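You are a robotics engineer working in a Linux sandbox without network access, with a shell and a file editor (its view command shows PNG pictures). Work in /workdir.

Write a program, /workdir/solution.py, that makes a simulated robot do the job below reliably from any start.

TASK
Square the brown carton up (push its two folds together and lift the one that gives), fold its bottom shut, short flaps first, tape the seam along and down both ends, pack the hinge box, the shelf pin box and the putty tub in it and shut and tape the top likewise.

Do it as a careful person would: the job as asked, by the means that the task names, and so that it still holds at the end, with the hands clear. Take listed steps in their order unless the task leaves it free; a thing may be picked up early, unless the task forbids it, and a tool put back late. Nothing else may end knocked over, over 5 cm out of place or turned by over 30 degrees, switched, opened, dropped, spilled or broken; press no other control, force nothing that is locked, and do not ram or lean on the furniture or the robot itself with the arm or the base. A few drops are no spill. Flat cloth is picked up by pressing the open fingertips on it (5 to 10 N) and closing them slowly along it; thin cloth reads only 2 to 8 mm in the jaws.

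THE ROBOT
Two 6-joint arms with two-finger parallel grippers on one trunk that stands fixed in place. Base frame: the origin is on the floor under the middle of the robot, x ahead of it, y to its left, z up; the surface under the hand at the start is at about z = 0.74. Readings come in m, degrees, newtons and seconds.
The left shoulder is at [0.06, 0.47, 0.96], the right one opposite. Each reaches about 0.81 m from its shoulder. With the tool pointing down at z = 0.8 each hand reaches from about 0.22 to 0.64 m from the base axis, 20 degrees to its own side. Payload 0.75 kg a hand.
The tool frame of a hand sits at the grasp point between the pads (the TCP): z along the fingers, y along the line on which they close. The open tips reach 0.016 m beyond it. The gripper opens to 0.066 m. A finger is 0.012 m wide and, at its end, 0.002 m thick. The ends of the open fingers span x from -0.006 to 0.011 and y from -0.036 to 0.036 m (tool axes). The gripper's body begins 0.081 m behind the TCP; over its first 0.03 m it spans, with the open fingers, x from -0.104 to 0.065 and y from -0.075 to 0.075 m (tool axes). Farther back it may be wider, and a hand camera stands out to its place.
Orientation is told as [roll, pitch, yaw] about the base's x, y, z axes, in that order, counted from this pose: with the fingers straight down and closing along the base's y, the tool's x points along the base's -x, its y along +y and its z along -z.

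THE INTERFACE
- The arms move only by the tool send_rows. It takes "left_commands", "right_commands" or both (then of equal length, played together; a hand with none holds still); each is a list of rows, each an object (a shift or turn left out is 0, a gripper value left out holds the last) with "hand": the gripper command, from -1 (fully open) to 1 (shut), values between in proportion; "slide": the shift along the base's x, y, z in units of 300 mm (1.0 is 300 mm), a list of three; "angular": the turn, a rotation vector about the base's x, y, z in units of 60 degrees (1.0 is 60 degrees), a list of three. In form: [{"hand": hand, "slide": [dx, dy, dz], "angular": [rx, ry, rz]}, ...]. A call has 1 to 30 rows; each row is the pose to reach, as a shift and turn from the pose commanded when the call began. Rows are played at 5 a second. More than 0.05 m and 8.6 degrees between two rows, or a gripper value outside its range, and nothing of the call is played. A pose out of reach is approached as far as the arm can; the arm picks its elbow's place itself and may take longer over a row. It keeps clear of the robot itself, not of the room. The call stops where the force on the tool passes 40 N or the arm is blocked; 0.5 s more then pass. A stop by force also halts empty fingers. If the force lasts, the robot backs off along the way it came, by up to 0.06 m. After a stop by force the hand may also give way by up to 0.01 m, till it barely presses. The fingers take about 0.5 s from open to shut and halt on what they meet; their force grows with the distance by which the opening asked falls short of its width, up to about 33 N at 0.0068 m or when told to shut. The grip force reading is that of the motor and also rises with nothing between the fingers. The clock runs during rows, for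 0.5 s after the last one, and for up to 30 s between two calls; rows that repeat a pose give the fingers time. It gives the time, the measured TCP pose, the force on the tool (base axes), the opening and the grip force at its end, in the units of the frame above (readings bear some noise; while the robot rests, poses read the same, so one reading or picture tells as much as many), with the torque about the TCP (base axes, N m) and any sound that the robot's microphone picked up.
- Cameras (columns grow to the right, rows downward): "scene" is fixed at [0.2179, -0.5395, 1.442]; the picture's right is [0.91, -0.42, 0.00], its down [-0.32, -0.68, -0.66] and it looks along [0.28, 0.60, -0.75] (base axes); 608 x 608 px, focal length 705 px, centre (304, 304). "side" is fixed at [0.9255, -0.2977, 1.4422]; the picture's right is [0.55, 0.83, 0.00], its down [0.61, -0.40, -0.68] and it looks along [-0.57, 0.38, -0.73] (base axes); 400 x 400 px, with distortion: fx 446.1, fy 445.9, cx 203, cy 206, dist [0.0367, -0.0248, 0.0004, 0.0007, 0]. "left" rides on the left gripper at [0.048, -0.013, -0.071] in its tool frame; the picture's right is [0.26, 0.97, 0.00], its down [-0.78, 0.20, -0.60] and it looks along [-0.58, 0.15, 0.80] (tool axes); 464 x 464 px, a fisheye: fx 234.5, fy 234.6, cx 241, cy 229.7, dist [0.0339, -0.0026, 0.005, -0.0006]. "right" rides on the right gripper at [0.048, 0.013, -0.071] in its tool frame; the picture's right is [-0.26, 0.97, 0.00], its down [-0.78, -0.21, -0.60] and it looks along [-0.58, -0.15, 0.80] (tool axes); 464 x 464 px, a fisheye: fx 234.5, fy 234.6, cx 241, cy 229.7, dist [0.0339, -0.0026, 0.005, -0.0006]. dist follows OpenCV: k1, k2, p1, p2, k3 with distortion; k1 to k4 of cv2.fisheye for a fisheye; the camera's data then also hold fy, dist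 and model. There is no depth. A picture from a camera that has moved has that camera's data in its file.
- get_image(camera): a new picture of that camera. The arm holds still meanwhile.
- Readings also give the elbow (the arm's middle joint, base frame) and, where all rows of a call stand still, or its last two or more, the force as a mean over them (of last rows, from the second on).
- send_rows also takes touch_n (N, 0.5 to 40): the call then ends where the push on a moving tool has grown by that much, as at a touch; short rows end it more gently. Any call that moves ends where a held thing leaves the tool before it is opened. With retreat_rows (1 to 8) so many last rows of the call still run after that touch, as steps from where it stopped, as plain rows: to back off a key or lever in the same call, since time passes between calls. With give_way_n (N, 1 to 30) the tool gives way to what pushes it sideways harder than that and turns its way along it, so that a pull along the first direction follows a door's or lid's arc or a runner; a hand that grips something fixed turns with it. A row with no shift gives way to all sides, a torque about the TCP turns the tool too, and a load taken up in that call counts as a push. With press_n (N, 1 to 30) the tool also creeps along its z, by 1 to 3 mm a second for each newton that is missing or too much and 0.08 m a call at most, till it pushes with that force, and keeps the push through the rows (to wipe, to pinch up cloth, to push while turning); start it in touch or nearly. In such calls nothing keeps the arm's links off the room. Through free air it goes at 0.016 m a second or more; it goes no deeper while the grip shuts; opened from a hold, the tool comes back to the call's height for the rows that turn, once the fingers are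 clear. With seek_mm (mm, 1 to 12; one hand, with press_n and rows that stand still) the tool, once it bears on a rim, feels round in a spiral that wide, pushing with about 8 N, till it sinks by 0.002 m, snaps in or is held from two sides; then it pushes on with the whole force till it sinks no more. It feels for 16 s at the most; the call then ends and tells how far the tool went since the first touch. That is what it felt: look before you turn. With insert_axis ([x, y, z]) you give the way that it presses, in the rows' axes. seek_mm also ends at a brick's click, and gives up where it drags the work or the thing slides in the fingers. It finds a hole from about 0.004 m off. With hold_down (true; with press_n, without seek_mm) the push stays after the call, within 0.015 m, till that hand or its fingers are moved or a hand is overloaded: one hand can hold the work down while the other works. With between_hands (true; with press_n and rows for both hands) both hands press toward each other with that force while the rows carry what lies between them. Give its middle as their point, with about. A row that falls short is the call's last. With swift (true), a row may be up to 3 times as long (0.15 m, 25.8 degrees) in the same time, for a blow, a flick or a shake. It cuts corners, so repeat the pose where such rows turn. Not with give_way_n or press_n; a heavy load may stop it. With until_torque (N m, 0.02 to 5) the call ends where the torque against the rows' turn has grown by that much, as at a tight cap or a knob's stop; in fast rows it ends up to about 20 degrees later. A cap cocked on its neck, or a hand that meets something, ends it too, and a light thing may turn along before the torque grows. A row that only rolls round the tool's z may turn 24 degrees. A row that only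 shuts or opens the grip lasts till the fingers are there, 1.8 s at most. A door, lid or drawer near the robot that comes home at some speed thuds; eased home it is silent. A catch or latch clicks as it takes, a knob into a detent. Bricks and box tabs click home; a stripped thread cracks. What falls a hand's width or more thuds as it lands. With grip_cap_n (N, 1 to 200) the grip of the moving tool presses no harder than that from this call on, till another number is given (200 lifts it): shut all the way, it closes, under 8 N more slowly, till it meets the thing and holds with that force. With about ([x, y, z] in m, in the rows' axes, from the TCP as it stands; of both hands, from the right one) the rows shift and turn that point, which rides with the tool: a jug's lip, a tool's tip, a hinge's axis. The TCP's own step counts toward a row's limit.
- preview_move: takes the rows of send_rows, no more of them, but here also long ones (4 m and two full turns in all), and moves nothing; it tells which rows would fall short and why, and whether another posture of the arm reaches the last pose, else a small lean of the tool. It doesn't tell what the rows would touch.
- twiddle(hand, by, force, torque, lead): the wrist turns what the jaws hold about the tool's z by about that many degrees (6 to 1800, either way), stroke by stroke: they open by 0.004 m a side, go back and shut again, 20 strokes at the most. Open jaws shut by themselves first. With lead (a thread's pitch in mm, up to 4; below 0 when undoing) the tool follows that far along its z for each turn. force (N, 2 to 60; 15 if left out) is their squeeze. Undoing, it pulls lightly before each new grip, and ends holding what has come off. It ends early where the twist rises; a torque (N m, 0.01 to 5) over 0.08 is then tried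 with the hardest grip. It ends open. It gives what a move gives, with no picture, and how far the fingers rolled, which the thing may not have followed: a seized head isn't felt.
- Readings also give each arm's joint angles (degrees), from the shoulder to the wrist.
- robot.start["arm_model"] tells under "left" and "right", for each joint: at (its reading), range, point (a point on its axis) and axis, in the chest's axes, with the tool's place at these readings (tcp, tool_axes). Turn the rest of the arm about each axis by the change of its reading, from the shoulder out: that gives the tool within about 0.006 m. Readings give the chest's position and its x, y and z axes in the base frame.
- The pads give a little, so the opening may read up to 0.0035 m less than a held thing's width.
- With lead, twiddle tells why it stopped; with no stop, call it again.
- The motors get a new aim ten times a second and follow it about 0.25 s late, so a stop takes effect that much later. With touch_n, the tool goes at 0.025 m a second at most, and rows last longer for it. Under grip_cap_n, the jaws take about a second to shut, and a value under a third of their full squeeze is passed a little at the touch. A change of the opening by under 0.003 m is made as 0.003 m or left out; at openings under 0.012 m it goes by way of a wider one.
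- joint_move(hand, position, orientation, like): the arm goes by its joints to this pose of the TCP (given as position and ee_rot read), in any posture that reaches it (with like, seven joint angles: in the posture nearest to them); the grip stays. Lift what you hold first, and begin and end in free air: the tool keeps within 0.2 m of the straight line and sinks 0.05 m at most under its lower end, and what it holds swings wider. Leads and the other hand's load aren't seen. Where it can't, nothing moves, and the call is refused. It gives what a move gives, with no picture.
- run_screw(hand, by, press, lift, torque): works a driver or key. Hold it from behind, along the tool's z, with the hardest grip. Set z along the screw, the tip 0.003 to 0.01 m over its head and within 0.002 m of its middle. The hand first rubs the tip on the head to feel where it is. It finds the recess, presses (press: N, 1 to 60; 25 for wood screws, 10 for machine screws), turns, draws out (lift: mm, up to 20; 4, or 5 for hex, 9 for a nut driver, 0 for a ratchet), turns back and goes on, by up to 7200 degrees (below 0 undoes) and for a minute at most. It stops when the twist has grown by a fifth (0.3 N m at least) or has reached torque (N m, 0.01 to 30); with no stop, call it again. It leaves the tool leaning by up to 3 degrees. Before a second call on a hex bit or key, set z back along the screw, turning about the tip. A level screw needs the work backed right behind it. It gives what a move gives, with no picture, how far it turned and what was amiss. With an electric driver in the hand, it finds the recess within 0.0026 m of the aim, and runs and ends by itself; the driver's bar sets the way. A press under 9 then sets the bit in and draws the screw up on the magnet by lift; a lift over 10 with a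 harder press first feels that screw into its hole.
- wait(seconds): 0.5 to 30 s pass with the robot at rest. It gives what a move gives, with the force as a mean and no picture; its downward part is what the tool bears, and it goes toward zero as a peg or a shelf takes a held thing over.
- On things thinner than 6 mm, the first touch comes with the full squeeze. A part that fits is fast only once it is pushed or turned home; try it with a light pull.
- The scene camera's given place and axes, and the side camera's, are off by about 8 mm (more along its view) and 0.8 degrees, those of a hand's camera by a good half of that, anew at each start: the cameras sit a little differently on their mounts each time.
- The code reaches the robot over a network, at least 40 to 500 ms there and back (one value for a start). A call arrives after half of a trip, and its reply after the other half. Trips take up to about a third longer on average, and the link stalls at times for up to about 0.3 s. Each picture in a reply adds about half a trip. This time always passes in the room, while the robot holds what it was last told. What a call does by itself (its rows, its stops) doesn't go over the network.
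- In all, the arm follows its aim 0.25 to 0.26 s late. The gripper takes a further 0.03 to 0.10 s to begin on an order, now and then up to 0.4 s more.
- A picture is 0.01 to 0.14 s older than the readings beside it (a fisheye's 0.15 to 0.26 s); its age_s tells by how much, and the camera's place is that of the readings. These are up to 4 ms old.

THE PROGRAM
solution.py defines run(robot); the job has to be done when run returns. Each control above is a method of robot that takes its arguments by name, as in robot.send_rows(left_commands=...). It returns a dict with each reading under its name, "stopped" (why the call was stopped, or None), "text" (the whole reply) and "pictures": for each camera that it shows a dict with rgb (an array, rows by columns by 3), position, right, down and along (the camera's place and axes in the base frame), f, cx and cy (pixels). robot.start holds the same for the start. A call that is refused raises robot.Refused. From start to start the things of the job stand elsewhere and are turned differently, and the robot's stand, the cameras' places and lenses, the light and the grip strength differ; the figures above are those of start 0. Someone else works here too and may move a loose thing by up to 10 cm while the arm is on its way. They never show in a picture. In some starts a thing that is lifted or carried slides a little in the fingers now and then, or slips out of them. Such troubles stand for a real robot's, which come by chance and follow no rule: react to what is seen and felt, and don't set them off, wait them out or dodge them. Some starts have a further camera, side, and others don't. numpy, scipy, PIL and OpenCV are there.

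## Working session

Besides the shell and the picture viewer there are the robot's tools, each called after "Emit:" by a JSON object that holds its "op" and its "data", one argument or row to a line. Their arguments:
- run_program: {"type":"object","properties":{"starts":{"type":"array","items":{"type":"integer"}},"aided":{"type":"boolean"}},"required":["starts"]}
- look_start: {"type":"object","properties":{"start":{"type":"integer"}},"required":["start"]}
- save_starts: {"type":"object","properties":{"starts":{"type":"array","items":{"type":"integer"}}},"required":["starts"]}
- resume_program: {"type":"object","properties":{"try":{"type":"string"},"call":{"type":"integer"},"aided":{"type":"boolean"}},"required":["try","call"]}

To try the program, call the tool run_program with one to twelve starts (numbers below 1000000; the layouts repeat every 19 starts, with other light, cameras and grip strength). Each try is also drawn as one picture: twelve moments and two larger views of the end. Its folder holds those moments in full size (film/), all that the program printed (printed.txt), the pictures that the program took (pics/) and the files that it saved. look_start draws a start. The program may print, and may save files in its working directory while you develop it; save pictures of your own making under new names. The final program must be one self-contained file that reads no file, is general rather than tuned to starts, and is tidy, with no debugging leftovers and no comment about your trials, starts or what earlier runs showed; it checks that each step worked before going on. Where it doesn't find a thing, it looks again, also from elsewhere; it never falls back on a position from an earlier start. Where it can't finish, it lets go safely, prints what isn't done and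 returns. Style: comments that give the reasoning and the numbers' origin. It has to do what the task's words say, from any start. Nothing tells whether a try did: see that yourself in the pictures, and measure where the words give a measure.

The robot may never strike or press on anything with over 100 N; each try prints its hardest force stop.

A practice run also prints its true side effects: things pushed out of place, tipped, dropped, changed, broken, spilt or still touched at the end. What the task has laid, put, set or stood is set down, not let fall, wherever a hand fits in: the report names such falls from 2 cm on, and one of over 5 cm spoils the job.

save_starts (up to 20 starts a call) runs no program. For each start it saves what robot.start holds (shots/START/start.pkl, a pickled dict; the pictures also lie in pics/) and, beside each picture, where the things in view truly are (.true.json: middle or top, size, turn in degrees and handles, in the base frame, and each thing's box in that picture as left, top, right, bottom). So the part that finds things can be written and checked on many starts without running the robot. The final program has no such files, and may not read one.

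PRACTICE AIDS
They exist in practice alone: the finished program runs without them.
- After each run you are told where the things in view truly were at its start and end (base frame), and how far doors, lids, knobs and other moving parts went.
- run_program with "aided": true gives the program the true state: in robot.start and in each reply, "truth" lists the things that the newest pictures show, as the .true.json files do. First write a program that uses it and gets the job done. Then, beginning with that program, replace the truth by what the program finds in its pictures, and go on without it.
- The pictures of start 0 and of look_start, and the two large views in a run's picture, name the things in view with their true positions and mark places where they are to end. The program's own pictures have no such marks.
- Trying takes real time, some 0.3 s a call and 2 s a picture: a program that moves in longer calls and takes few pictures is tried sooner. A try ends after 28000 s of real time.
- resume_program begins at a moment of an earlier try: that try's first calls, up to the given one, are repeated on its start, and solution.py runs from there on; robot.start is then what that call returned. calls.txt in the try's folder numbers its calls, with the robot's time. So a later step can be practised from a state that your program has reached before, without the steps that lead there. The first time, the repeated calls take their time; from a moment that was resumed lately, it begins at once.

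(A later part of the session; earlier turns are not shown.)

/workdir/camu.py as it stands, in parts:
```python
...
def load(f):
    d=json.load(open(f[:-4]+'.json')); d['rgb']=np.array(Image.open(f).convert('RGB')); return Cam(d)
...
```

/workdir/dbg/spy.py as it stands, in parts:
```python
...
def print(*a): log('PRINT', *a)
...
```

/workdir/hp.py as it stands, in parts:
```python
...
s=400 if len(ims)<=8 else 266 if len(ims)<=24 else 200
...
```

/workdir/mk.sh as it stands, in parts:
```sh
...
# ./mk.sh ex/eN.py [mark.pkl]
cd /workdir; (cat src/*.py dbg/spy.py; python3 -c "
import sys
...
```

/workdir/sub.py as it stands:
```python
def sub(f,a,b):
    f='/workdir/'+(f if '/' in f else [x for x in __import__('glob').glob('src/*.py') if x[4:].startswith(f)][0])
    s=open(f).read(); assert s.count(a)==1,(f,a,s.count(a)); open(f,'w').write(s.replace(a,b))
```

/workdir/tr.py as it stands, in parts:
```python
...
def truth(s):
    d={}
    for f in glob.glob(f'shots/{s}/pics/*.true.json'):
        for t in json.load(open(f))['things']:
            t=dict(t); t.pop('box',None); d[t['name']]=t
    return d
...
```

Emit:
{"op": "run_program", "data": {
  "starts": [4,5,6,7],
  "aided": true
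}}

```text
start 4: the program crashed; ended at 0 s after 0 calls; force stops 0; side effects: none; picture: runs/053_start4/film.png
truly, at the start (base frame, m): hinge box middle [0.352, 0.356, 0.77], turned 107.0 degrees; brown carton inside top [0.425, -0.045, 0.818], turned 90.0 degrees; shelf pin box middle [0.436, 0.388, 0.767], turned 116.0 degrees; putty tub middle [0.515, 0.419, 0.772], turned 111.0 degrees; returns board middle [0.431, 0.386, 0.746], turned 111.0 degrees; brown carton left top flap middle [0.295, -0.08, 0.748], turned to 0.0 degrees (shut 90.0, open 0.0); brown carton front top flap middle [0.291, -0.045, 0.742], turned to 0.0 degrees (shut 90.0, open 0.0); brown carton left wall middle [0.38, -0.08, 0.748], turned to 2.0 degrees (shut 90.0, open 0.0); brown carton right wall middle [0.38, 0.14, 0.744], turned to 2.0 degrees (shut 90.0, open 0.0); brown carton back top flap middle [0.291, 0.105, 0.751], turned to 0.0 degrees (shut 90.0, open 0.0); brown carton right bottom flap middle [0.465, 0.14, 0.744], turned to -0.0 degrees (shut 90.0, open 0.0); brown carton back wall middle [0.38, 0.105, 0.751], turned to 178.0 degrees (shut 90.0, open 0.0); brown carton right top flap middle [0.295, 0.14, 0.744], turned to -0.0 degrees (shut 90.0, open 0.0); brown carton left bottom flap middle [0.465, -0.08, 0.748], turned to 0.0 degrees (shut 90.0, open 0.0); brown carton back bottom flap middle [0.469, 0.105, 0.751], turned to 0.0 degrees (shut 90.0, open 0.0); brown carton front bottom flap middle [0.469, -0.045, 0.742], turned to 0.0 degrees (shut 90.0, open 0.0)
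truly, at the end (base frame, m): hinge box middle [0.352, 0.356, 0.77], turned 107.0 degrees; brown carton inside top [0.425, -0.045, 0.818], turned 90.0 degrees; shelf pin box middle [0.436, 0.388, 0.767], turned 116.0 degrees; putty tub middle [0.515, 0.419, 0.772], turned 111.0 degrees; returns board middle [0.431, 0.386, 0.746], turned 111.0 degrees; brown carton left top flap middle [0.295, -0.08, 0.748], turned to 0.0 degrees (shut 90.0, open 0.0); brown carton front top flap middle [0.291, -0.045, 0.742], turned to 0.0 degrees (shut 90.0, open 0.0); brown carton left wall middle [0.38, -0.08, 0.748], turned to 2.0 degrees (shut 90.0, open 0.0); brown carton right wall middle [0.38, 0.14, 0.744], turned to 2.0 degrees (shut 90.0, open 0.0); brown carton back top flap middle [0.291, 0.105, 0.751], turned to 0.0 degrees (shut 90.0, open 0.0); brown carton right bottom flap middle [0.465, 0.14, 0.744], turned to -0.0 degrees (shut 90.0, open 0.0); brown carton back wall middle [0.38, 0.105, 0.751], turned to 178.0 degrees (shut 90.0, open 0.0); brown carton right top flap middle [0.295, 0.14, 0.744], turned to -0.0 degrees (shut 90.0, open 0.0); brown carton left bottom flap middle [0.465, -0.08, 0.748], turned to 0.0 degrees (shut 90.0, open 0.0); brown carton back bottom flap middle [0.469, 0.105, 0.751], turned to 0.0 degrees (shut 90.0, open 0.0); brown carton front bottom flap middle [0.469, -0.045, 0.742], turned to 0.0 degrees (shut 90.0, open 0.0)
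truly, parts that move: brown carton left top flap turns from 90 (shut) to 0 (open) degrees: 0 at the start, 0 to 0 on the way, 0 at the end; brown carton front top flap turns from 90 (shut) to 0 (open) degrees: 0 at the start, 0 to 0 on the way, 0 at the end; brown carton left wall turns from 90 (shut) to 0 (open) degrees: 2 at the start, 2 to 2 on the way, 2 at the end; brown carton right wall turns from 90 (shut) to 0 (open) degrees: 2 at the start, 2 to 2 on the way, 2 at the end; brown carton back top flap turns from 90 (shut) to 0 (open) degrees: 0 at the start, 0 to 0 on the way, 0 at the end; brown carton right bottom flap turns from 90 (shut) to 0 (open) degrees: -0 at the start, -0 to -0 on the way, -0 at the end; brown carton back wall turns from 90 (shut) to 0 (open) degrees: 178 at the start, 178 to 178 on the way, 178 at the end; brown carton right top flap turns from 90 (shut) to 0 (open) degrees: -0 at the start, -0 to -0 on the way, -0 at the end
Traceback (most recent call last):
  File "solution.py", line 1458, in run
    S = Spy(robot); S.note(robot.start)
                    ~~~~~~^^^^^^^^^^^^^
  File "solution.py", line 1370, in note
    boxed = h == 'left' and 'inside' in s.truth and np.linalg.norm((c - s.truth['brown carton']['centre'])[:2]) < .15
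                                                                        ~~~~~~~^^^^^^^^^^^^^^^^
KeyError: 'brown carton'

start 5: the program crashed; ended at 0 s after 0 calls; force stops 0; side effects: none; picture: runs/053_start5/film.png
truly, at the start (base frame, m): hinge box middle [0.45, 0.321, 0.77], turned -87.0 degrees; brown carton inside top [0.395, -0.131, 0.818], turned 87.0 degrees; shelf pin box middle [0.361, 0.31, 0.767], turned -79.0 degrees; putty tub middle [0.276, 0.3, 0.772], turned -83.0 degrees; returns board middle [0.365, 0.311, 0.746], turned -83.0 degrees; brown carton left top flap middle [0.263, -0.158, 0.748], turned to 0.0 degrees (shut 90.0, open 0.0); brown carton front top flap middle [0.262, -0.123, 0.742], turned to 0.0 degrees (shut 90.0, open 0.0); brown carton right wall middle [0.361, 0.057, 0.744], turned to 2.0 degrees (shut 90.0, open 0.0); brown carton left wall middle [0.348, -0.163, 0.748], turned to 2.0 degrees (shut 90.0, open 0.0); brown carton right top flap middle [0.276, 0.062, 0.744], turned to -0.0 degrees (shut 90.0, open 0.0); brown carton back top flap middle [0.27, 0.027, 0.751], turned to 0.0 degrees (shut 90.0, open 0.0); brown carton back wall middle [0.359, 0.022, 0.751], turned to 178.0 degrees (shut 90.0, open 0.0); brown carton back bottom flap middle [0.448, 0.016, 0.751], turned to 0.0 degrees (shut 90.0, open 0.0); brown carton left bottom flap middle [0.433, -0.168, 0.748], turned to 0.0 degrees (shut 90.0, open 0.0); brown carton front bottom flap middle [0.439, -0.133, 0.742], turned to 0.0 degrees (shut 90.0, open 0.0); red tape gun middle [0.438, -0.333, 0.769], turned 5.0 degrees
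truly, at the end (base frame, m): hinge box middle [0.45, 0.321, 0.77], turned -87.0 degrees; brown carton inside top [0.395, -0.131, 0.818], turned 87.0 degrees; shelf pin box middle [0.361, 0.31, 0.767], turned -79.0 degrees; putty tub middle [0.276, 0.3, 0.772], turned -83.0 degrees; returns board middle [0.365, 0.311, 0.746], turned -83.0 degrees; brown carton left top flap middle [0.263, -0.158, 0.748], turned to 0.0 degrees (shut 90.0, open 0.0); brown carton front top flap middle [0.262, -0.123, 0.742], turned to 0.0 degrees (shut 90.0, open 0.0); brown carton right wall middle [0.361, 0.057, 0.744], turned to 2.0 degrees (shut 90.0, open 0.0); brown carton left wall middle [0.348, -0.163, 0.748], turned to 2.0 degrees (shut 90.0, open 0.0); brown carton right top flap middle [0.276, 0.062, 0.744], turned to -0.0 degrees (shut 90.0, open 0.0); brown carton back top flap middle [0.27, 0.027, 0.751], turned to 0.0 degrees (shut 90.0, open 0.0); brown carton back wall middle [0.359, 0.022, 0.751], turned to 178.0 degrees (shut 90.0, open 0.0); brown carton back bottom flap middle [0.448, 0.016, 0.751], turned to 0.0 degrees (shut 90.0, open 0.0); brown carton left bottom flap middle [0.433, -0.168, 0.748], turned to 0.0 degrees (shut 90.0, open 0.0); brown carton front bottom flap middle [0.439, -0.133, 0.742], turned to 0.0 degrees (shut 90.0, open 0.0); red tape gun middle [0.438, -0.333, 0.769], turned 5.0 degrees
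truly, parts that move: brown carton left top flap turns from 90 (shut) to 0 (open) degrees: 0 at the start, 0 to 0 on the way, 0 at the end; brown carton front top flap turns from 90 (shut) to 0 (open) degrees: 0 at the start, 0 to 0 on the way, 0 at the end; brown carton right wall turns from 90 (shut) to 0 (open) degrees: 2 at the start, 2 to 2 on the way, 2 at the end; brown carton left wall turns from 90 (shut) to 0 (open) degrees: 2 at the start, 2 to 2 on the way, 2 at the end; brown carton right top flap turns from 90 (shut) to 0 (open) degrees: -0 at the start, -0 to -0 on the way, -0 at the end; brown carton back top flap turns from 90 (shut) to 0 (open) degrees: 0 at the start, 0 to 0 on the way, 0 at the end; brown carton back wall turns from 90 (shut) to 0 (open) degrees: 178 at the start, 178 to 178 on the way, 178 at the end; brown carton back bottom flap turns from 90 (shut) to 0 (open) degrees: 0 at the start, 0 to 0 on the way, 0 at the end
Traceback (most recent call last):
  File "solution.py", line 1458, in run
    S = Spy(robot); S.note(robot.start)
                    ~~~~~~^^^^^^^^^^^^^
  File "solution.py", line 1370, in note
    boxed = h == 'left' and 'inside' in s.truth and np.linalg.norm((c - s.truth['brown carton']['centre'])[:2]) < .15
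                                                                        ~~~~~~~^^^^^^^^^^^^^^^^
KeyError: 'brown carton'

start 6: the program ran to its end; ended at 913 s after 493 calls; force stops 2, the hardest at 43 N; side effects: shelf pin box was let fall 2 cm into its place; picture: runs/053_start6/film.png
truly, at the start (base frame, m): brown carton middle [0.38, -0.045, 0.742], turned 90.0 degrees; hinge box middle [0.482, 0.405, 0.77], turned -76.0 degrees; brown carton inside top [0.425, -0.045, 0.818], turned 90.0 degrees; shelf pin box middle [0.396, 0.378, 0.767], turned -68.0 degrees; putty tub middle [0.315, 0.353, 0.772], turned -73.0 degrees; brown carton left wall middle [0.38, -0.08, 0.748], turned to 2.0 degrees (shut 90.0, open 0.0); brown carton left top flap middle [0.295, -0.08, 0.748], turned to 0.0 degrees (shut 90.0, open 0.0); brown carton front top flap middle [0.291, -0.045, 0.742], turned to 0.0 degrees (shut 90.0, open 0.0); returns board middle [0.401, 0.38, 0.746], turned -73.0 degrees; brown carton left bottom flap middle [0.465, -0.08, 0.748], turned to 0.0 degrees (shut 90.0, open 0.0); brown carton front bottom flap middle [0.469, -0.045, 0.742], turned to 0.0 degrees (shut 90.0, open 0.0); brown carton back wall middle [0.38, 0.105, 0.751], turned to 178.0 degrees (shut 90.0, open 0.0); brown carton back top flap middle [0.291, 0.105, 0.751], turned to 0.0 degrees (shut 90.0, open 0.0); red tape gun middle [0.391, -0.272, 0.769], turned 4.0 degrees; brown carton back bottom flap middle [0.469, 0.105, 0.751], turned to 0.0 degrees (shut 90.0, open 0.0); brown carton right wall middle [0.38, 0.14, 0.744], turned to 2.0 degrees (shut 90.0, open 0.0)
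truly, at the end (base frame, m): brown carton middle [0.284, 0.057, 0.792], turned 90.0 degrees; hinge box middle [0.385, 0.047, 0.762], turned 0.0 degrees; brown carton inside top [0.36, 0.057, 0.748], turned 90.0 degrees; shelf pin box middle [0.386, -0.031, 0.762], turned 0.0 degrees; putty tub middle [0.315, 0.353, 0.772], turned -73.0 degrees; brown carton left top flap middle [0.36, -0.049, 0.877], turned to 9.3 degrees (shut 90.0, open 0.0); brown carton right top flap middle [0.361, 0.169, 0.877], turned to -0.0 degrees (shut 90.0, open 0.0); brown carton back top flap middle [0.438, 0.056, 0.881], turned to -0.7 degrees (shut 90.0, open 0.0); brown carton front top flap middle [0.283, 0.057, 0.881], turned to -1.4 degrees (shut 90.0, open 0.0); brown carton left wall middle [0.36, -0.055, 0.792], turned to 89.9 degrees (shut 90.0, open 0.0); brown carton right wall middle [0.361, 0.169, 0.792], turned to 89.9 degrees (shut 90.0, open 0.0); red tape gun middle [0.393, -0.273, 0.769], turned 5.0 degrees; brown carton back wall middle [0.437, 0.056, 0.792], turned to 90.1 degrees (shut 90.0, open 0.0); returns board middle [0.401, 0.38, 0.746], turned -73.0 degrees; brown carton left bottom flap middle [0.36, -0.017, 0.745], turned to 89.7 degrees (shut 90.0, open 0.0); brown carton right bottom flap middle [0.361, 0.13, 0.745], turned to 89.7 degrees (shut 90.0, open 0.0)
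truly, parts that move: brown carton left wall turns from 90 (shut) to 0 (open) degrees: 2 at the start, 2 to 134.5 on the way, 89.9 at the end; brown carton left top flap turns from 90 (shut) to 0 (open) degrees: 0 at the start, -3.8 to 27.8 on the way, 9.3 at the end; brown carton front top flap turns from 90 (shut) to 0 (open) degrees: 0 at the start, -1.4 to 4.1 on the way, -1.4 at the end; brown carton left bottom flap turns from 90 (shut) to 0 (open) degrees: 0 at the start, 0 to 100.9 on the way, 89.7 at the end; brown carton front bottom flap turns from 90 (shut) to 0 (open) degrees: 0 at the start, 0 to 90.3 on the way, 90.1 at the end; brown carton back wall turns from 90 (shut) to 0 (open) degrees: 178 at the start, 45.5 to 178 on the way, 90.1 at the end; brown carton back top flap turns from 90 (shut) to 0 (open) degrees: 0 at the start, -1.8 to 4 on the way, -0.7 at the end; brown carton back bottom flap turns from 90 (shut) to 0 (open) degrees: 0 at the start, 0 to 90.3 on the way, 90.1 at the end
[491] PRINT Gave up, as the shelf pin box is not in the carton. Not done: pack the shelf pin box; pack the putty tub; fold the top shut; tape the top

start 7: the program crashed; ended at 0 s after 0 calls; force stops 0; side effects: none; picture: runs/053_start7/film.png
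truly, at the start (base frame, m): hinge box middle [0.563, 0.33, 0.77], turned -91.0 degrees; brown carton inside top [0.425, -0.145, 0.818], turned 90.0 degrees; shelf pin box middle [0.473, 0.327, 0.767], turned -83.0 degrees; putty tub middle [0.388, 0.324, 0.772], turned -88.0 degrees; brown carton back top flap middle [0.291, 0.005, 0.751], turned to 0.0 degrees (shut 90.0, open 0.0); brown carton front top flap middle [0.291, -0.145, 0.742], turned to 0.0 degrees (shut 90.0, open 0.0); brown carton left top flap middle [0.295, -0.18, 0.748], turned to 0.0 degrees (shut 90.0, open 0.0); brown carton back wall middle [0.38, 0.005, 0.751], turned to 178.0 degrees (shut 90.0, open 0.0); brown carton left wall middle [0.38, -0.18, 0.748], turned to 2.0 degrees (shut 90.0, open 0.0); brown carton back bottom flap middle [0.469, 0.005, 0.751], turned to 0.0 degrees (shut 90.0, open 0.0); brown carton front bottom flap middle [0.469, -0.145, 0.742], turned to 0.0 degrees (shut 90.0, open 0.0); brown carton left bottom flap middle [0.465, -0.18, 0.748], turned to 0.0 degrees (shut 90.0, open 0.0); returns board middle [0.478, 0.327, 0.746], turned -88.0 degrees
truly, at the end (base frame, m): hinge box middle [0.563, 0.33, 0.77], turned -91.0 degrees; brown carton inside top [0.425, -0.145, 0.818], turned 90.0 degrees; shelf pin box middle [0.473, 0.327, 0.767], turned -83.0 degrees; putty tub middle [0.388, 0.324, 0.772], turned -88.0 degrees; brown carton back top flap middle [0.291, 0.005, 0.751], turned to 0.0 degrees (shut 90.0, open 0.0); brown carton front top flap middle [0.291, -0.145, 0.742], turned to 0.0 degrees (shut 90.0, open 0.0); brown carton left top flap middle [0.295, -0.18, 0.748], turned to 0.0 degrees (shut 90.0, open 0.0); brown carton back wall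 middle [0.38, 0.005, 0.751], turned to 178.0 degrees (shut 90.0, open 0.0); brown carton left wall middle [0.38, -0.18, 0.748], turned to 2.0 degrees (shut 90.0, open 0.0); brown carton back bottom flap middle [0.469, 0.005, 0.751], turned to 0.0 degrees (shut 90.0, open 0.0); brown carton front bottom flap middle [0.469, -0.145, 0.742], turned to 0.0 degrees (shut 90.0, open 0.0); brown carton left bottom flap middle [0.465, -0.18, 0.748], turned to 0.0 degrees (shut 90.0, open 0.0); returns board middle [0.478, 0.327, 0.746], turned -88.0 degrees
truly, parts that move: brown carton back top flap turns from 90 (shut) to 0 (open) degrees: 0 at the start, 0 to 0 on the way, 0 at the end; brown carton front top flap turns from 90 (shut) to 0 (open) degrees: 0 at the start, 0 to 0 on the way, 0 at the end; brown carton left top flap turns from 90 (shut) to 0 (open) degrees: 0 at the start, 0 to 0 on the way, 0 at the end; brown carton back wall turns from 90 (shut) to 0 (open) degrees: 178 at the start, 178 to 178 on the way, 178 at the end; brown carton left wall turns from 90 (shut) to 0 (open) degrees: 2 at the start, 2 to 2 on the way, 2 at the end; brown carton back bottom flap turns from 90 (shut) to 0 (open) degrees: 0 at the start, 0 to 0 on the way, 0 at the end; brown carton front bottom flap turns from 90 (shut) to 0 (open) degrees: 0 at the start, 0 to 0 on the way, 0 at the end; brown carton left bottom flap turns from 90 (shut) to 0 (open) degrees: 0 at the start, 0 to 0 on the way, 0 at the end
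Traceback (most recent call last):
  File "solution.py", line 1458, in run
    S = Spy(robot); S.note(robot.start)
                    ~~~~~~^^^^^^^^^^^^^
  File "solution.py", line 1370, in note
    boxed = h == 'left' and 'inside' in s.truth and np.linalg.norm((c - s.truth['brown carton']['centre'])[:2]) < .15
                                                                        ~~~~~~~^^^^^^^^^^^^^^^^
KeyError: 'brown carton'
```

```bash
cd /workdir && python3 - <<'E'
from sub import sub
sub('dbg/spy.py',"np.linalg.norm((c - s.truth['brown carton']['centre'])[:2]) < .15","np.linalg.norm((c - s.truth['inside'].get('centre', s.truth['inside'].get('top')))[:2]) < .13")
E
python3 -c "
import json,glob
for t in json.load(open(glob.glob('shots/0/pics/*scene.true.json')[0])):
    if 'inside' in t['name']: print(t)"; cut -c1-170 runs/053_start6/log.txt
```

```text
[22]   check survey:18 0.77
[22]   check survey:18 0.57
[22]   check survey:18 0.69
[22]   check survey:18 0.74
[22]   check survey:18 0.73
[22]   check survey:18 0.53
[22]   check survey:18 0.79
[22]   check survey:18 0.52
[22]   check survey:18 0.65
[22]   check survey:18 0.38
[42]   check survey:18 0.78
[42]   check survey:18 0.54
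[42]   check survey:18 0.65
[42]   check survey:18 0.77
[42]   check survey:18 0.77
[42]   check survey:18 0.51
[42]   check survey:18 0.79
[42]   check survey:18 0.53
[42]   check survey:18 0.63
[42]   check survey:18 0.39
[62]   check survey:18 0.76
[62]   check survey:18 0.60
[62]   check survey:18 0.71
[62]   check survey:18 0.73
[62]   check survey:18 0.71
[62]   check survey:18 0.58
[62]   check survey:18 0.79
[62]   check survey:18 0.49
[62]   check survey:18 0.78
[62]   check survey:18 0.48
[62] flat (375 -45) 0 lying s0 l0 w2 err(-5 0 0) (-1 -0 0 2 2 0) (1 0 0 -1 0 -1)
[65] find_gun:3 (535 -312) 4 q0.71 err(-1 1 0)
[68] find_good:3 hinge box (280 242 788) q0.35 err(-202 -163 0)
[71] find_good:3 hinge box (476 405 788) q0.83 err(-6 -0 0)
[74] find_good:3 shelf pin box (390 376 770) q0.88 err(-6 -2 -12)
[77] find_good:3 putty tub (310 350 792) q0.80 err(-5 -3 0)
[77] REFUSED reach_folds:3<push_open:5 row 22 steps farther than a row can; nothing moved
[77] PRINT Backing off: row 22 steps farther than a row can; nothing moved
[85] square_up:5 (374 -46) -0 lying s0 l0 w1 err(-6 -1 -0) q0.84 W=2
[89]   check reach_folds:5 0.91
[112] square_up:5 (377 113) -0 lying s0 l0 w91 err(-7 2 -0) q0.78 
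[112] PRINT Done: square the carton up
[121] slide:13 (376 61) -0 lying s0 l0 w91 err(-7 1 -0) q0.73 
[131] tip_over:21 (365 60) 0  s5 l0 w90 err(-4 -0 0) q0.62 W=88
[139] fold_shut:13 (365 60) 0  s40 l0 w90 err(-5 -1 0) q0.66 LB=56 RB=55 W=88
[155] fold_shut:13 (364 60) 4  s40 l25 w90 err(-4 -2 -0) q0.60 BB=25 FB=25 LB=84 RB=84
[167] fold_shut:13 (364 63) 8  s80 l50 w90 err(-4 -2 1) q0.69 BB=50 FB=51 LB=87 RB=87
[167] PRINT Done: fold the bottom shut
[176] slide:13 (364 -38) 39  s80 l50 w90 err(-5 0 -1) q0.77 BB=50 FB=50 LB=87 RB=87
[185] slide:13 (363 -38) 39  s80 l50 w90 err(-5 0 -1) q0.78 BB=50 FB=50 LB=87 RB=87
[194] slide:13 (363 -39) 39  s80 l50 w90 err(-5 0 -1) q0.79 BB=50 FB=50 LB=87 RB=87
[197] find_gun:3 (534 -311) 4 q0.66 err(-1 2 0)
[197] REFUSED jump:7<take_gun:3 it found no way there; nothing moved
[197] PRINT Backing off: it found no way there; nothing moved
[207] seal:13 (363 -38) 39  s80 l50 w90 err(-5 1 -1) q0.77 BB=50 FB=50 LB=87 RB=87
[216] slide:13 (363 -38) 39  s80 l50 w90 err(-5 1 -1) q0.78 BB=50 FB=50 LB=87 RB=87
[225] slide:13 (362 -38) 39  s80 l50 w90 err(-5 1 -1) q0.77 BB=50 FB=50 LB=87 RB=87
[234] slide:13 (362 -40) 39  s80 l50 w90 err(-5 0 -1) q0.79 BB=50 FB=50 LB=87 RB=87
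[237] find_gun:3 (534 -311) 4 q0.68 err(-1 1 -0)
[241] take_gun:5 (534 -314) 4 q0.76 err(-1 -1 -0)
[248] sight_gun:4<tape:2 moved (-0 3 -16) q0.52 err(-1 1 1)
[252]   check tape:5 0.77
[254]   roll (-150 -58) (-8 -143 -59) -6 slip (2 2 -0) F (1 -1 -1) 
[255]   roll (-126 -58) (-3 -124 -69) 4 slip (9 -21 -6) F (5 -5 -7) 
[256]   roll (-126 -40) (-1 -126 -52) 4 slip (13 -24 -8) F (1 -6 -10) rip
[257]   roll (-126 -20) (-3 -126 -32) 5 slip (12 -25 -7) F (1 -5 -10) rip
[258]   roll (-126 0) (-3 -125 -11) 4 slip (13 -24 -7) F (2 -6 -10) rip
[259]   roll (-112 23) (2 -95 19) -6 slip (15 1 -4) F (2 -0 -10) 
[260]   roll (-80 12) (1 -61 12) -4 slip (12 6 -2) F (-2 -2 6) rip
[265]   roll (100 12) (-10 94 10) 29 slip (-8 -1 -3) F (-3 -4 8) rip, rip, rip, rip rip
[266]   roll (105 12) (-12 100 11) 64 slip (-11 -4 -2) F (-5 -6 2) 
[267]   roll (126 -3) (-8 129 -35) 52 slip (-18 15 -19) F (1 6 -2) rip
[268]   roll (126 -20) (-10 129 -52) 52 slip (-21 15 -19) F (-0 6 -1) rip
[269]   roll (126 -40) (-8 129 -73) 47 slip (-19 17 -18) F (4 10 -5) 
[270]   roll (126 -40) (-10 133 -68) 39 slip (-20 20 -16) F (5 11 -6) snap
[271]   roll (137 -40) (-15 166 -63) 38 slip (-15 19 -17) F (-6 -6 -2) 
[273] MOVED red tape gun (227 121 1102) (481 -205 1128) t 88 lift_off:7<seal:10
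[274]   roll (-170 75) (-19 -152 70) -4 slip (-3 13 -1) F (-6 1 -6) 
[279] sight_gun:4<lay_gun_down:10 moved (2 -7 -2) q0.47 err(1 5 -7)
[288] seal:13 (363 -42) 39  s90 l80 w90 err(-6 -0 -1) q0.77 
[292] BARE []
[292] PRINT Done: tape the bottom
[301] slide:13 (312 59) 1  s40 l75 w90 err(-5 1 0) q0.73 
[310] slide:13 (312 59) 0  s40 l75 w90 err(-6 -0 0) q0.70 
[319] slide:13 (312 59) 1  s40 l75 w90 err(-5 0 1) q0.69 
[330] tip_over:21 (337 61) -2 lying s0 l0 w91 err(-7 1 0) q0.72 
[340] tip_over:21 (369 59) -1  s0 l0 w90 err(-4 -1 -0) q0.62 
[344] find_good:3 hinge box (478 404 788) q0.79 err(-4 -1 0)
[347] put_in:3 hinge box (477 403 788) q0.94 err(-5 -2 0)
[361] pack:15 (363 60) -0  s0 l0 w90 err(-5 -1 1) q0.71 
[364] inside True hinge(29 65 765)t0
[364] PRINT Done: pack the hinge box
[368] find_good:3 shelf pin box (390 377 782) q0.88 err(-6 -1 0)
[371] put_in:3 shelf pin box (391 377 782) q0.85 err(-5 -1 0)
[389] pack:15 (363 61) -0  s0 l0 w90 err(-5 0 1) q0.72 
[392] inside False hinge(29 64 765)t0 shelf(34 -68 762)t0
[396] find_good:3 shelf pin box (419 -99 782) q0.08 err(22 -92 5)
[399] find_good:3 shelf pin box (399 -8 782) q0.54 err(2 -1 5)
[402] put_in:3 shelf pin box (403 -20 770) q0.69 err(6 -2 -7)
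[406] STOP settle:8<put_in:7 stopped in row 1 (left hand): the force on the tool passed its limit at 43 N (the readings are from 
[406] PRINT Backing off: stopped in row 1 (left hand): the force on the tool passed its limit at 43 N (the readings are from after the stop); the commanded pose is now th
[413] pack:15 (345 26) 9  s0 l0 w90 err(-5 0 0) q0.68 LT=6
[416] inside False hinge(29 -11 762)t0 shelf(30 -90 762)t0
[420] find_good:3 shelf pin box (318 -103 782) q0.15 err(-72 -46 5)
[423] find_good:3 shelf pin box (386 -58 782) q0.52 err(-4 -1 5)
[426] put_in:3 shelf pin box (386 -57 770) q0.69 err(-4 0 -7)
[428] STOP settle:8<put_in:7 stopped in row 1 (left hand): the force on the tool passed its limit at 40 N (the readings are from 
[428] PRINT Backing off: stopped in row 1 (left hand): the force on the tool passed its limit at 40 N (the readings are from after the stop); the commanded pose is now th
[435] pack:15 (329 17) 18  s0 l0 w90 err(-5 1 0) q0.67 LT=8
[438] inside False hinge(30 -12 762)t0 shelf(31 -90 762)t0
[449] slide:13 (356 58) -0  s0 l0 w90 err(-5 1 -0) q0.69 LT=8
[453] find_good:3 shelf pin box (367 -62 782) q0.22 err(-19 -31 5)
[456] find_good:3 shelf pin box (383 -29 782) q0.50 err(-3 2 5)
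[459] put_in:3 shelf pin box (170 -620 782) q0.00 err(-216 -589 5)
[459] PRINT Backing off: the shelf pin box is no longer where it was seen
[466] pack:15 (356 58) -1  s0 l0 w90 err(-5 1 -1) q0.69 LT=9
[469] inside False hinge(29 -10 762)t0 shelf(31 -88 762)t0
[473] find_good:3 shelf pin box (383 -46 782) q0.32 err(-3 -15 5)
[476] find_good:3 shelf pin box (384 -31 782) q0.52 err(-2 0 5)
[479] put_in:3 shelf pin box (170 -620 782) q0.00 err(-216 -589 5)
[479] PRINT Backing off: the shelf pin box is no longer where it was seen
[486] pack:15 (356 57) -0  s0 l0 w90 err(-5 0 -0) q0.68 LT=9
[489] inside False hinge(29 -9 762)t0 shelf(31 -87 762)t0
[491] PRINT Gave up, as the shelf pin box is not in the carton. Not done: pack the shelf pin box; pack the putty tub; fold the top shut; tape the topTraceback (most recent call last):
  File "<string>", line 4, in <module>
    if 'inside' in t['name']: print(t)
                   ~^^^^^^^^
TypeError: string indices must be integers, not 'str'
```

```bash
cd /workdir && cat calls.py | head -40; cat hp.py; python3 - <<'E'
from dev import *
C=pickle.load(open('runs/053_start6/calls.pkl','rb'))
np.set_printoptions(precision=3,suppress=True)
print([t for t in C[20]['rep']['truth'] if 'inside' in t['name']])
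for c in C:
    if 168<=c['n']<=183 or 293<=c['n']<=308:
        r=c['rep']; T={t['name']:t for t in r.get('truth',[])}
        w=[T[k]['centre'] for k in ('brown carton left wall','brown carton right wall') if k in T]
        print(c['n'],c['where'][:22],np.array(r['left_position']),r['left_wrist_force'],np.array(r['right_position']),r['right_wrist_force'],np.mean(w,0) if len(w)==2 else '')
E
```

```text
from dev import *
D=sorted(glob.glob('/workdir/runs/'+sys.argv[1]+'*'))[-1]; lo,hi=map(int,sys.argv[2:4]); keys=sys.argv[4:]
def mm(v): return '(' + ' '.join(f'{a * 1000:.0f}' for a in v) + ')'
for c in pickle.load(open(D+'/calls.pkl','rb')):
    if lo<=c['n']<=hi:
        r=c['rep']; T={t['name'].replace('brown carton ',''):t for t in r.get('truth') or []}; o=[]
        for h in HANDS:
            a=Arm(h); a.__dict__.update(c['arms'][h]); a.read(r); o.append(h[0].upper()+mm(a.pose.p)+'e'+mm(a.pose.p-a.aim.p)+'F'+mm(a.force/1000)+f'w{a.width*1000:.0f}')
        print(c['n'],*o,*[k[:9]+'='+(f"{t['now']:.0f}" if 'now' in t else mm(t['centre'])+f"y{t['yaw']:.0f}t{t['tilt']}") for k,t in sorted(T.items()) if any(q in k for q in keys)],r.get('heard') or '',r.get('stopped') or '')
"""python3 hp.py RUN[_startN] tagpart[/cam] | n | lo-hi ... [F] -> v/a.png of upper-middle crops (F=full)"""
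from dev import *
full='F' in sys.argv; ims=[]
for D,p in pics(sys.argv[1]):
    for a in sys.argv[2:]:
        t,_,c=a.partition('/'); r=t.split('-')
        if (int(r[0])<=p['n']<=int(r[-1]) if r[0].isdigit() else t in p['tag']) and p['cam'].startswith(c):
            i=np.asarray(p['data']['rgb'])[...,::-1]; ims.append((i if full else i[0:260,100:360],f"{D[9:]} {p['n']} {p['tag'][:14]} {p['cam'][0]}"))
s=400 if len(ims)<=8 else 266 if len(ims)<=24 else 200
tile([cv2.putText(cv2.resize(i,(s,s),interpolation=cv2.INTER_AREA),t,(3,14),0,.45,(0,255,255)) for i,t in ims],min(1600//s,len(ims)))
[{'name': 'brown carton inside', 'top': [0.425, -0.045, 0.818], 'size': [0.208, 0.138], 'yaw': 90.0}]
168 slide:7<seal:3 [0.351 0.197 0.913] [1.1, -0.5, 2.2] [ 0.39  -0.083  0.906] [1.8, 1.0, 2.1] [0.368 0.065 0.866]
169 slide:9<seal:3 [0.355 0.181 0.912] [-5.1, 8.1, -0.7] [ 0.388 -0.068  0.904] [-4.1, -9.6, 0.9] [0.368 0.063 0.866]
170 slide:10<seal:3 [0.31  0.068 0.914] [-6.2, 9.5, -1.2] [ 0.477 -0.12   0.905] [-5.9, -6.7, 0.0] [ 0.369 -0.037  0.866]
171 slide:11<seal:3 [0.304 0.077 0.912] [4.2, -5.4, -0.4] [ 0.486 -0.129  0.905] [-10.0, -5.3, -0.2] [ 0.369 -0.038  0.866]
172 slide:12<seal:3 [0.292 0.091 0.974] [0.3, -0.4, -3.9] [ 0.496 -0.143  0.96 ] [-6.7, -2.2, -1.5] [ 0.369 -0.038  0.866]
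173 overlook:1<find_carton [0.396 0.18  1.08 ] [-4.2, 2.0, -2.4] [ 0.395 -0.218  1.086] [6.5, 2.0, 2.3] [ 0.369 -0.038  0.866]
174 pause:1<overlook:3 [0.396 0.18  1.08 ] [-4.5, 1.9, -1.9] [ 0.395 -0.218  1.086] [6.1, 1.5, 2.8] [ 0.369 -0.038  0.866]
177 slide:7<seal:3 [0.278 0.061 0.914] [0.5, -0.7, 2.0] [ 0.462 -0.152  0.905] [1.6, 0.3, 2.1] [ 0.369 -0.038  0.866]
178 slide:9<seal:3 [0.286 0.049 0.914] [-6.6, 9.1, 0.2] [ 0.451 -0.141  0.901] [11.4, -1.1, -1.5] [ 0.368 -0.038  0.866]
179 slide:10<seal:3 [0.31  0.066 0.913] [0.3, -3.2, -1.2] [ 0.479 -0.121  0.906] [-7.3, -8.2, 0.6] [ 0.369 -0.04   0.866]
180 slide:11<seal:3 [0.304 0.077 0.913] [3.0, -5.2, -0.9] [ 0.485 -0.13   0.905] [-9.8, -4.5, -0.2] [ 0.368 -0.038  0.866]
181 slide:12<seal:3 [0.293 0.091 0.974] [1.2, -1.0, -3.4] [ 0.496 -0.143  0.963] [-7.6, -2.9, -1.1] [ 0.368 -0.038  0.866]
182 overlook:1<find_carton [0.397 0.18  1.08 ] [-5.2, 2.0, -2.6] [ 0.395 -0.218  1.086] [5.7, 1.3, 2.1] [ 0.368 -0.038  0.866]
183 pause:1<overlook:3 [0.396 0.18  1.08 ] [-5.0, 2.4, -2.6] [ 0.394 -0.218  1.086] [5.9, 2.5, 2.1] [ 0.368 -0.038  0.866]
293 slide:7<tip_over:8 [0.277 0.057 0.915] [-0.4, -0.5, 2.1] [ 0.461 -0.157  0.905] [1.9, -0.2, 2.3] [ 0.368 -0.042  0.866]
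294 slide:9<tip_over:8 [0.287 0.045 0.914] [-4.2, 6.3, 0.2] [ 0.451 -0.146  0.901] [12.1, 0.2, -1.5] [ 0.368 -0.043  0.866]
295 slide:10<tip_over:8 [0.373 0.177 0.911] [-5.4, 7.9, 0.4] [ 0.377 -0.073  0.904] [5.9, -0.8, -2.2] [0.318 0.058 0.866]
296 slide:11<tip_over:8 [0.374 0.191 0.909] [4.1, -3.1, -2.6] [ 0.378 -0.085  0.904] [5.1, 5.0, -2.2] [0.318 0.059 0.866]
297 slide:12<tip_over:8 [0.376 0.209 0.97 ] [-0.6, -1.3, -3.6] [ 0.375 -0.103  0.964] [-0.2, -0.1, -3.4] [0.318 0.059 0.866]
298 overlook:1<find_carton [0.397 0.259 1.079] [0.6, -0.2, -2.3] [ 0.395 -0.141  1.084] [0.1, 0.1, -4.0] [0.318 0.059 0.866]
299 pause:1<overlook:3 [0.397 0.259 1.079] [0.9, -0.8, -3.2] [ 0.395 -0.141  1.086] [-0.3, -0.2, -3.1] [0.318 0.059 0.866]
302 slide:7<tip_over:8 [0.315 0.194 0.912] [0.5, 0.3, 2.5] [ 0.322 -0.088  0.906] [0.7, 0.6, 1.9] [0.318 0.059 0.866]
303 slide:9<tip_over:8 [0.316 0.178 0.911] [-3.6, 9.7, -0.1] [ 0.322 -0.073  0.905] [-3.7, -9.0, 1.7] [0.318 0.059 0.866]
304 slide:10<tip_over:8 [0.374 0.178 0.911] [-5.0, 7.9, -0.3] [ 0.376 -0.073  0.906] [-4.5, -8.4, 1.0] [0.318 0.059 0.866]
305 slide:11<tip_over:8 [0.374 0.191 0.909] [4.7, -4.2, -1.2] [ 0.376 -0.085  0.904] [4.7, 3.9, -1.6] [0.318 0.059 0.866]
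306 slide:12<tip_over:8 [0.375 0.209 0.969] [0.1, -0.9, -3.2] [ 0.375 -0.103  0.965] [-0.2, 0.2, -3.7] [0.318 0.059 0.866]
307 overlook:1<find_carton [0.397 0.259 1.079] [1.7, -1.0, -2.7] [ 0.395 -0.141  1.086] [-0.8, -0.5, -3.1] [0.318 0.059 0.866]
308 pause:1<overlook:3 [0.397 0.259 1.08 ] [1.1, -1.0, -2.2] [ 0.395 -0.141  1.086] [1.0, 0.5, -3.2] [0.318 0.059 0.866]
```

View /workdir/runs/053_start6/film.png

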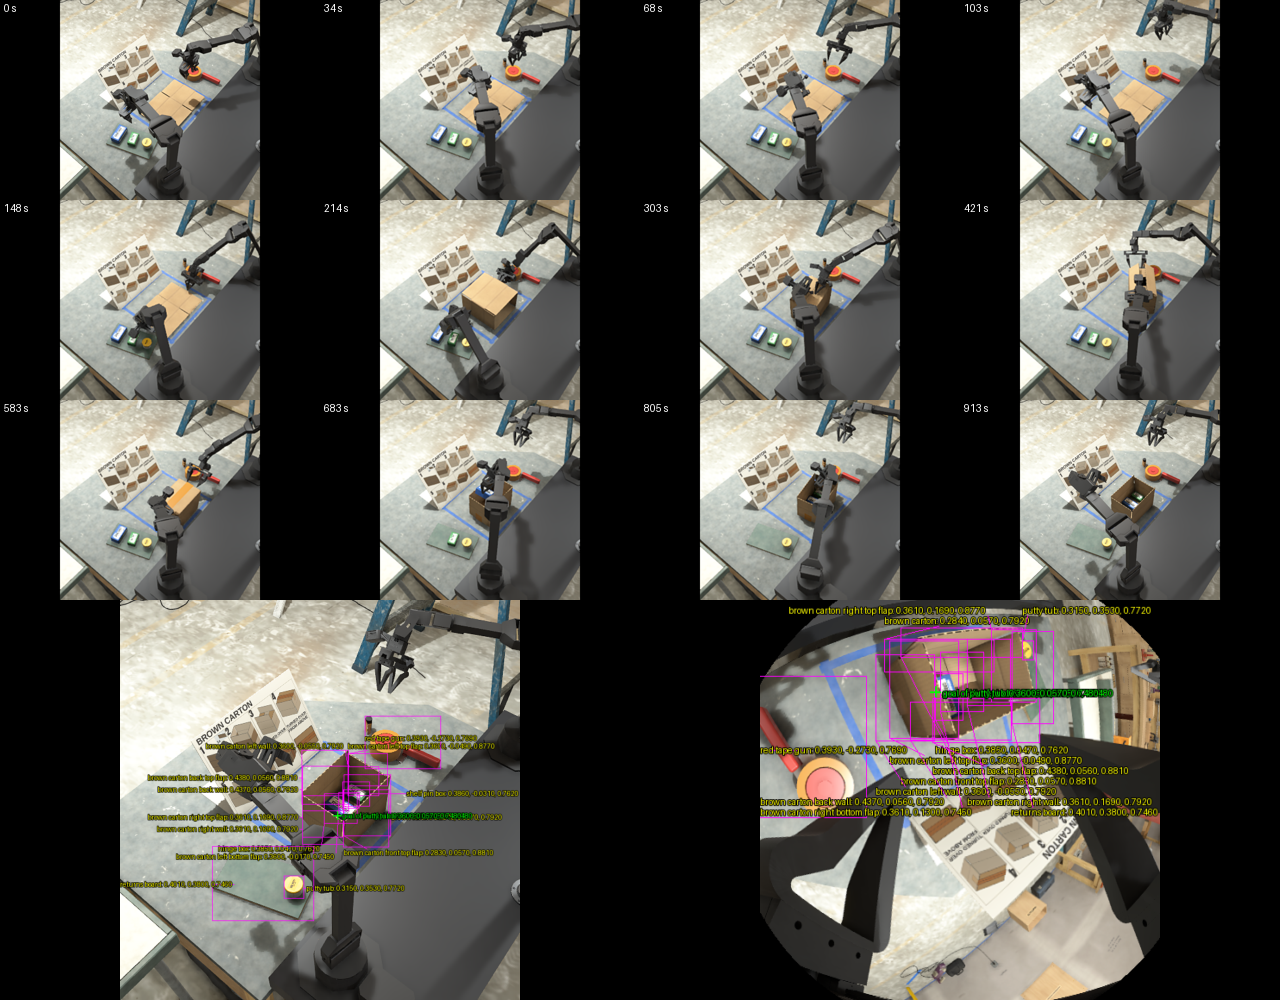

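```bash
cd /workdir; python3 - <<'E'
from sub import sub
sub('dbg/spy.py',"s.truth['inside'].get('centre', s.truth['inside'].get('top'))","s.truth['inside']['top']")
E
cat dev.py | head -60; python3 hp.py 053_start6 21-22 68 71 391-392 399 402 F
```

```text
import glob,pickle,sys,time
for f in sorted(glob.glob('/workdir/src/*.py')): exec(compile(open(f).read(),f,'exec'))
import builtins
for _k, _v in list(globals().items()):
    if isinstance(_v, type) and _v.__module__ == __name__: _v.__module__ = 'builtins'; setattr(builtins, _k, _v)
np.set_printoptions(precision=2,suppress=True,linewidth=170)
def rpy2R(rpy): return Rotation.from_euler('xyz', rpy, degrees=True).as_matrix() @ DOWN
def img(v): return np.ascontiguousarray(np.clip(v.rgb*140,0,255).astype(np.uint8)[...,::-1])
def tile(ims,cols,f='/workdir/v/a.png',s=1):
    ims=list(ims)+[ims[0]*0]*(-len(ims)%cols)
    m=np.vstack([np.hstack(ims[i:i+cols]) for i in range(0,len(ims),cols)]); cv2.imwrite(f,cv2.resize(m,None,fx=s,fy=s,interpolation=cv2.INTER_AREA))
def path_q(hand, poses, q0=None):
    q = vec(40,0,90,0,80,30) if q0 is None else q0; out=[]; far=0
    P=[poses[0]]
    for a,b in zip(poses,poses[1:]): P+=between(a,b,max(1,int(max(np.linalg.norm(turn_of(b.R@a.R.T))/2,np.linalg.norm(a.p-b.p)/.01))))
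    for p in P:
        q=inverse(hand,p.p-TIP*p.R[:,2],p.R,q); out.append(q); far=max(far,np.linalg.norm(forward(hand,q)[0]-(p.p-TIP*p.R[:,2])))
    return np.array(out),far
def show_q(tag,hand,poses,q0=None):
    Q,far=path_q(hand,poses,q0)
    print(tag,hand[0],'start',Q[0].round(),'end',Q[-1].round(),'margin',np.minimum(Q-JOINT_MIN,JOINT_MAX-Q).min(0).round(),'min|q6|',np.abs(Q[:,4]).min().round(),'step',np.abs(np.diff(Q,axis=0)).max().round(),'FAR' if far>1e-4 else '')
    return Q[-1]
def V(p): return View(p['cam'],p['data'],p['joints'],p['error'],p.get('cast',vec(.98,1,.94)))
def over(v,faces,vote=None,crop=True):
    m=next(Sight.masks(type('s',(),{'views':[v]}),faces)); i=img(v) if vote is None else cv2.cvtColor(np.uint8(127+127*vote),cv2.COLOR_GRAY2BGR)
    i[m>cv2.erode(m,np.ones((3,3)))]=(255,0,255) if vote is not None else (0,255,0)
    return cv2.resize(i[0:260,100:360] if crop else i,(400,400),interpolation=cv2.INTER_AREA if not crop else cv2.INTER_LINEAR)
def pics(*runs):
    out=[]
    for D in [D for r in runs for D in sorted(glob.glob(f'runs/{r}'+'*'*('_' not in r)))]:
        P=pickle.load(open(D+'/pics.pkl','rb')); F=sorted([f for f in glob.glob(D+'/pics/*.png') if '/000_' not in f],key=lambda f:int(f.split('/')[-1].split('_')[0]))
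        for i,p in enumerate(P):
            if 'rgb' not in p['data']: assert len(F)==len(P),(len(F),len(P)); p['data']['rgb']=cv2.imread(F[i])[...,::-1]
            out.append((D[5:],p))
    return out
def gun_true(G0,truth):
    t=truth['red tape gun']; c=np.array(t['centre']); h=np.array(t['handles'][0])
    def res(x):
        G=turn(x)@G0
        return np.r_[(G@vec(0.0931,0.0176,0)-(c-h))*1000, wrap(atan2(G[1,0],G[0,0])-t['yaw'])*math.hypot(G[0,0],G[1,0])*1.5, (acos(G[2,2])-t['tilt'])*1.5, x*0.005]
    G=turn(least_squares(res,np.ones(3)).x)@G0
    return Pose((h+c-G@vec(0.0931,0.0176,0))/2+G@vec(.2346,-.033,0),G)
```

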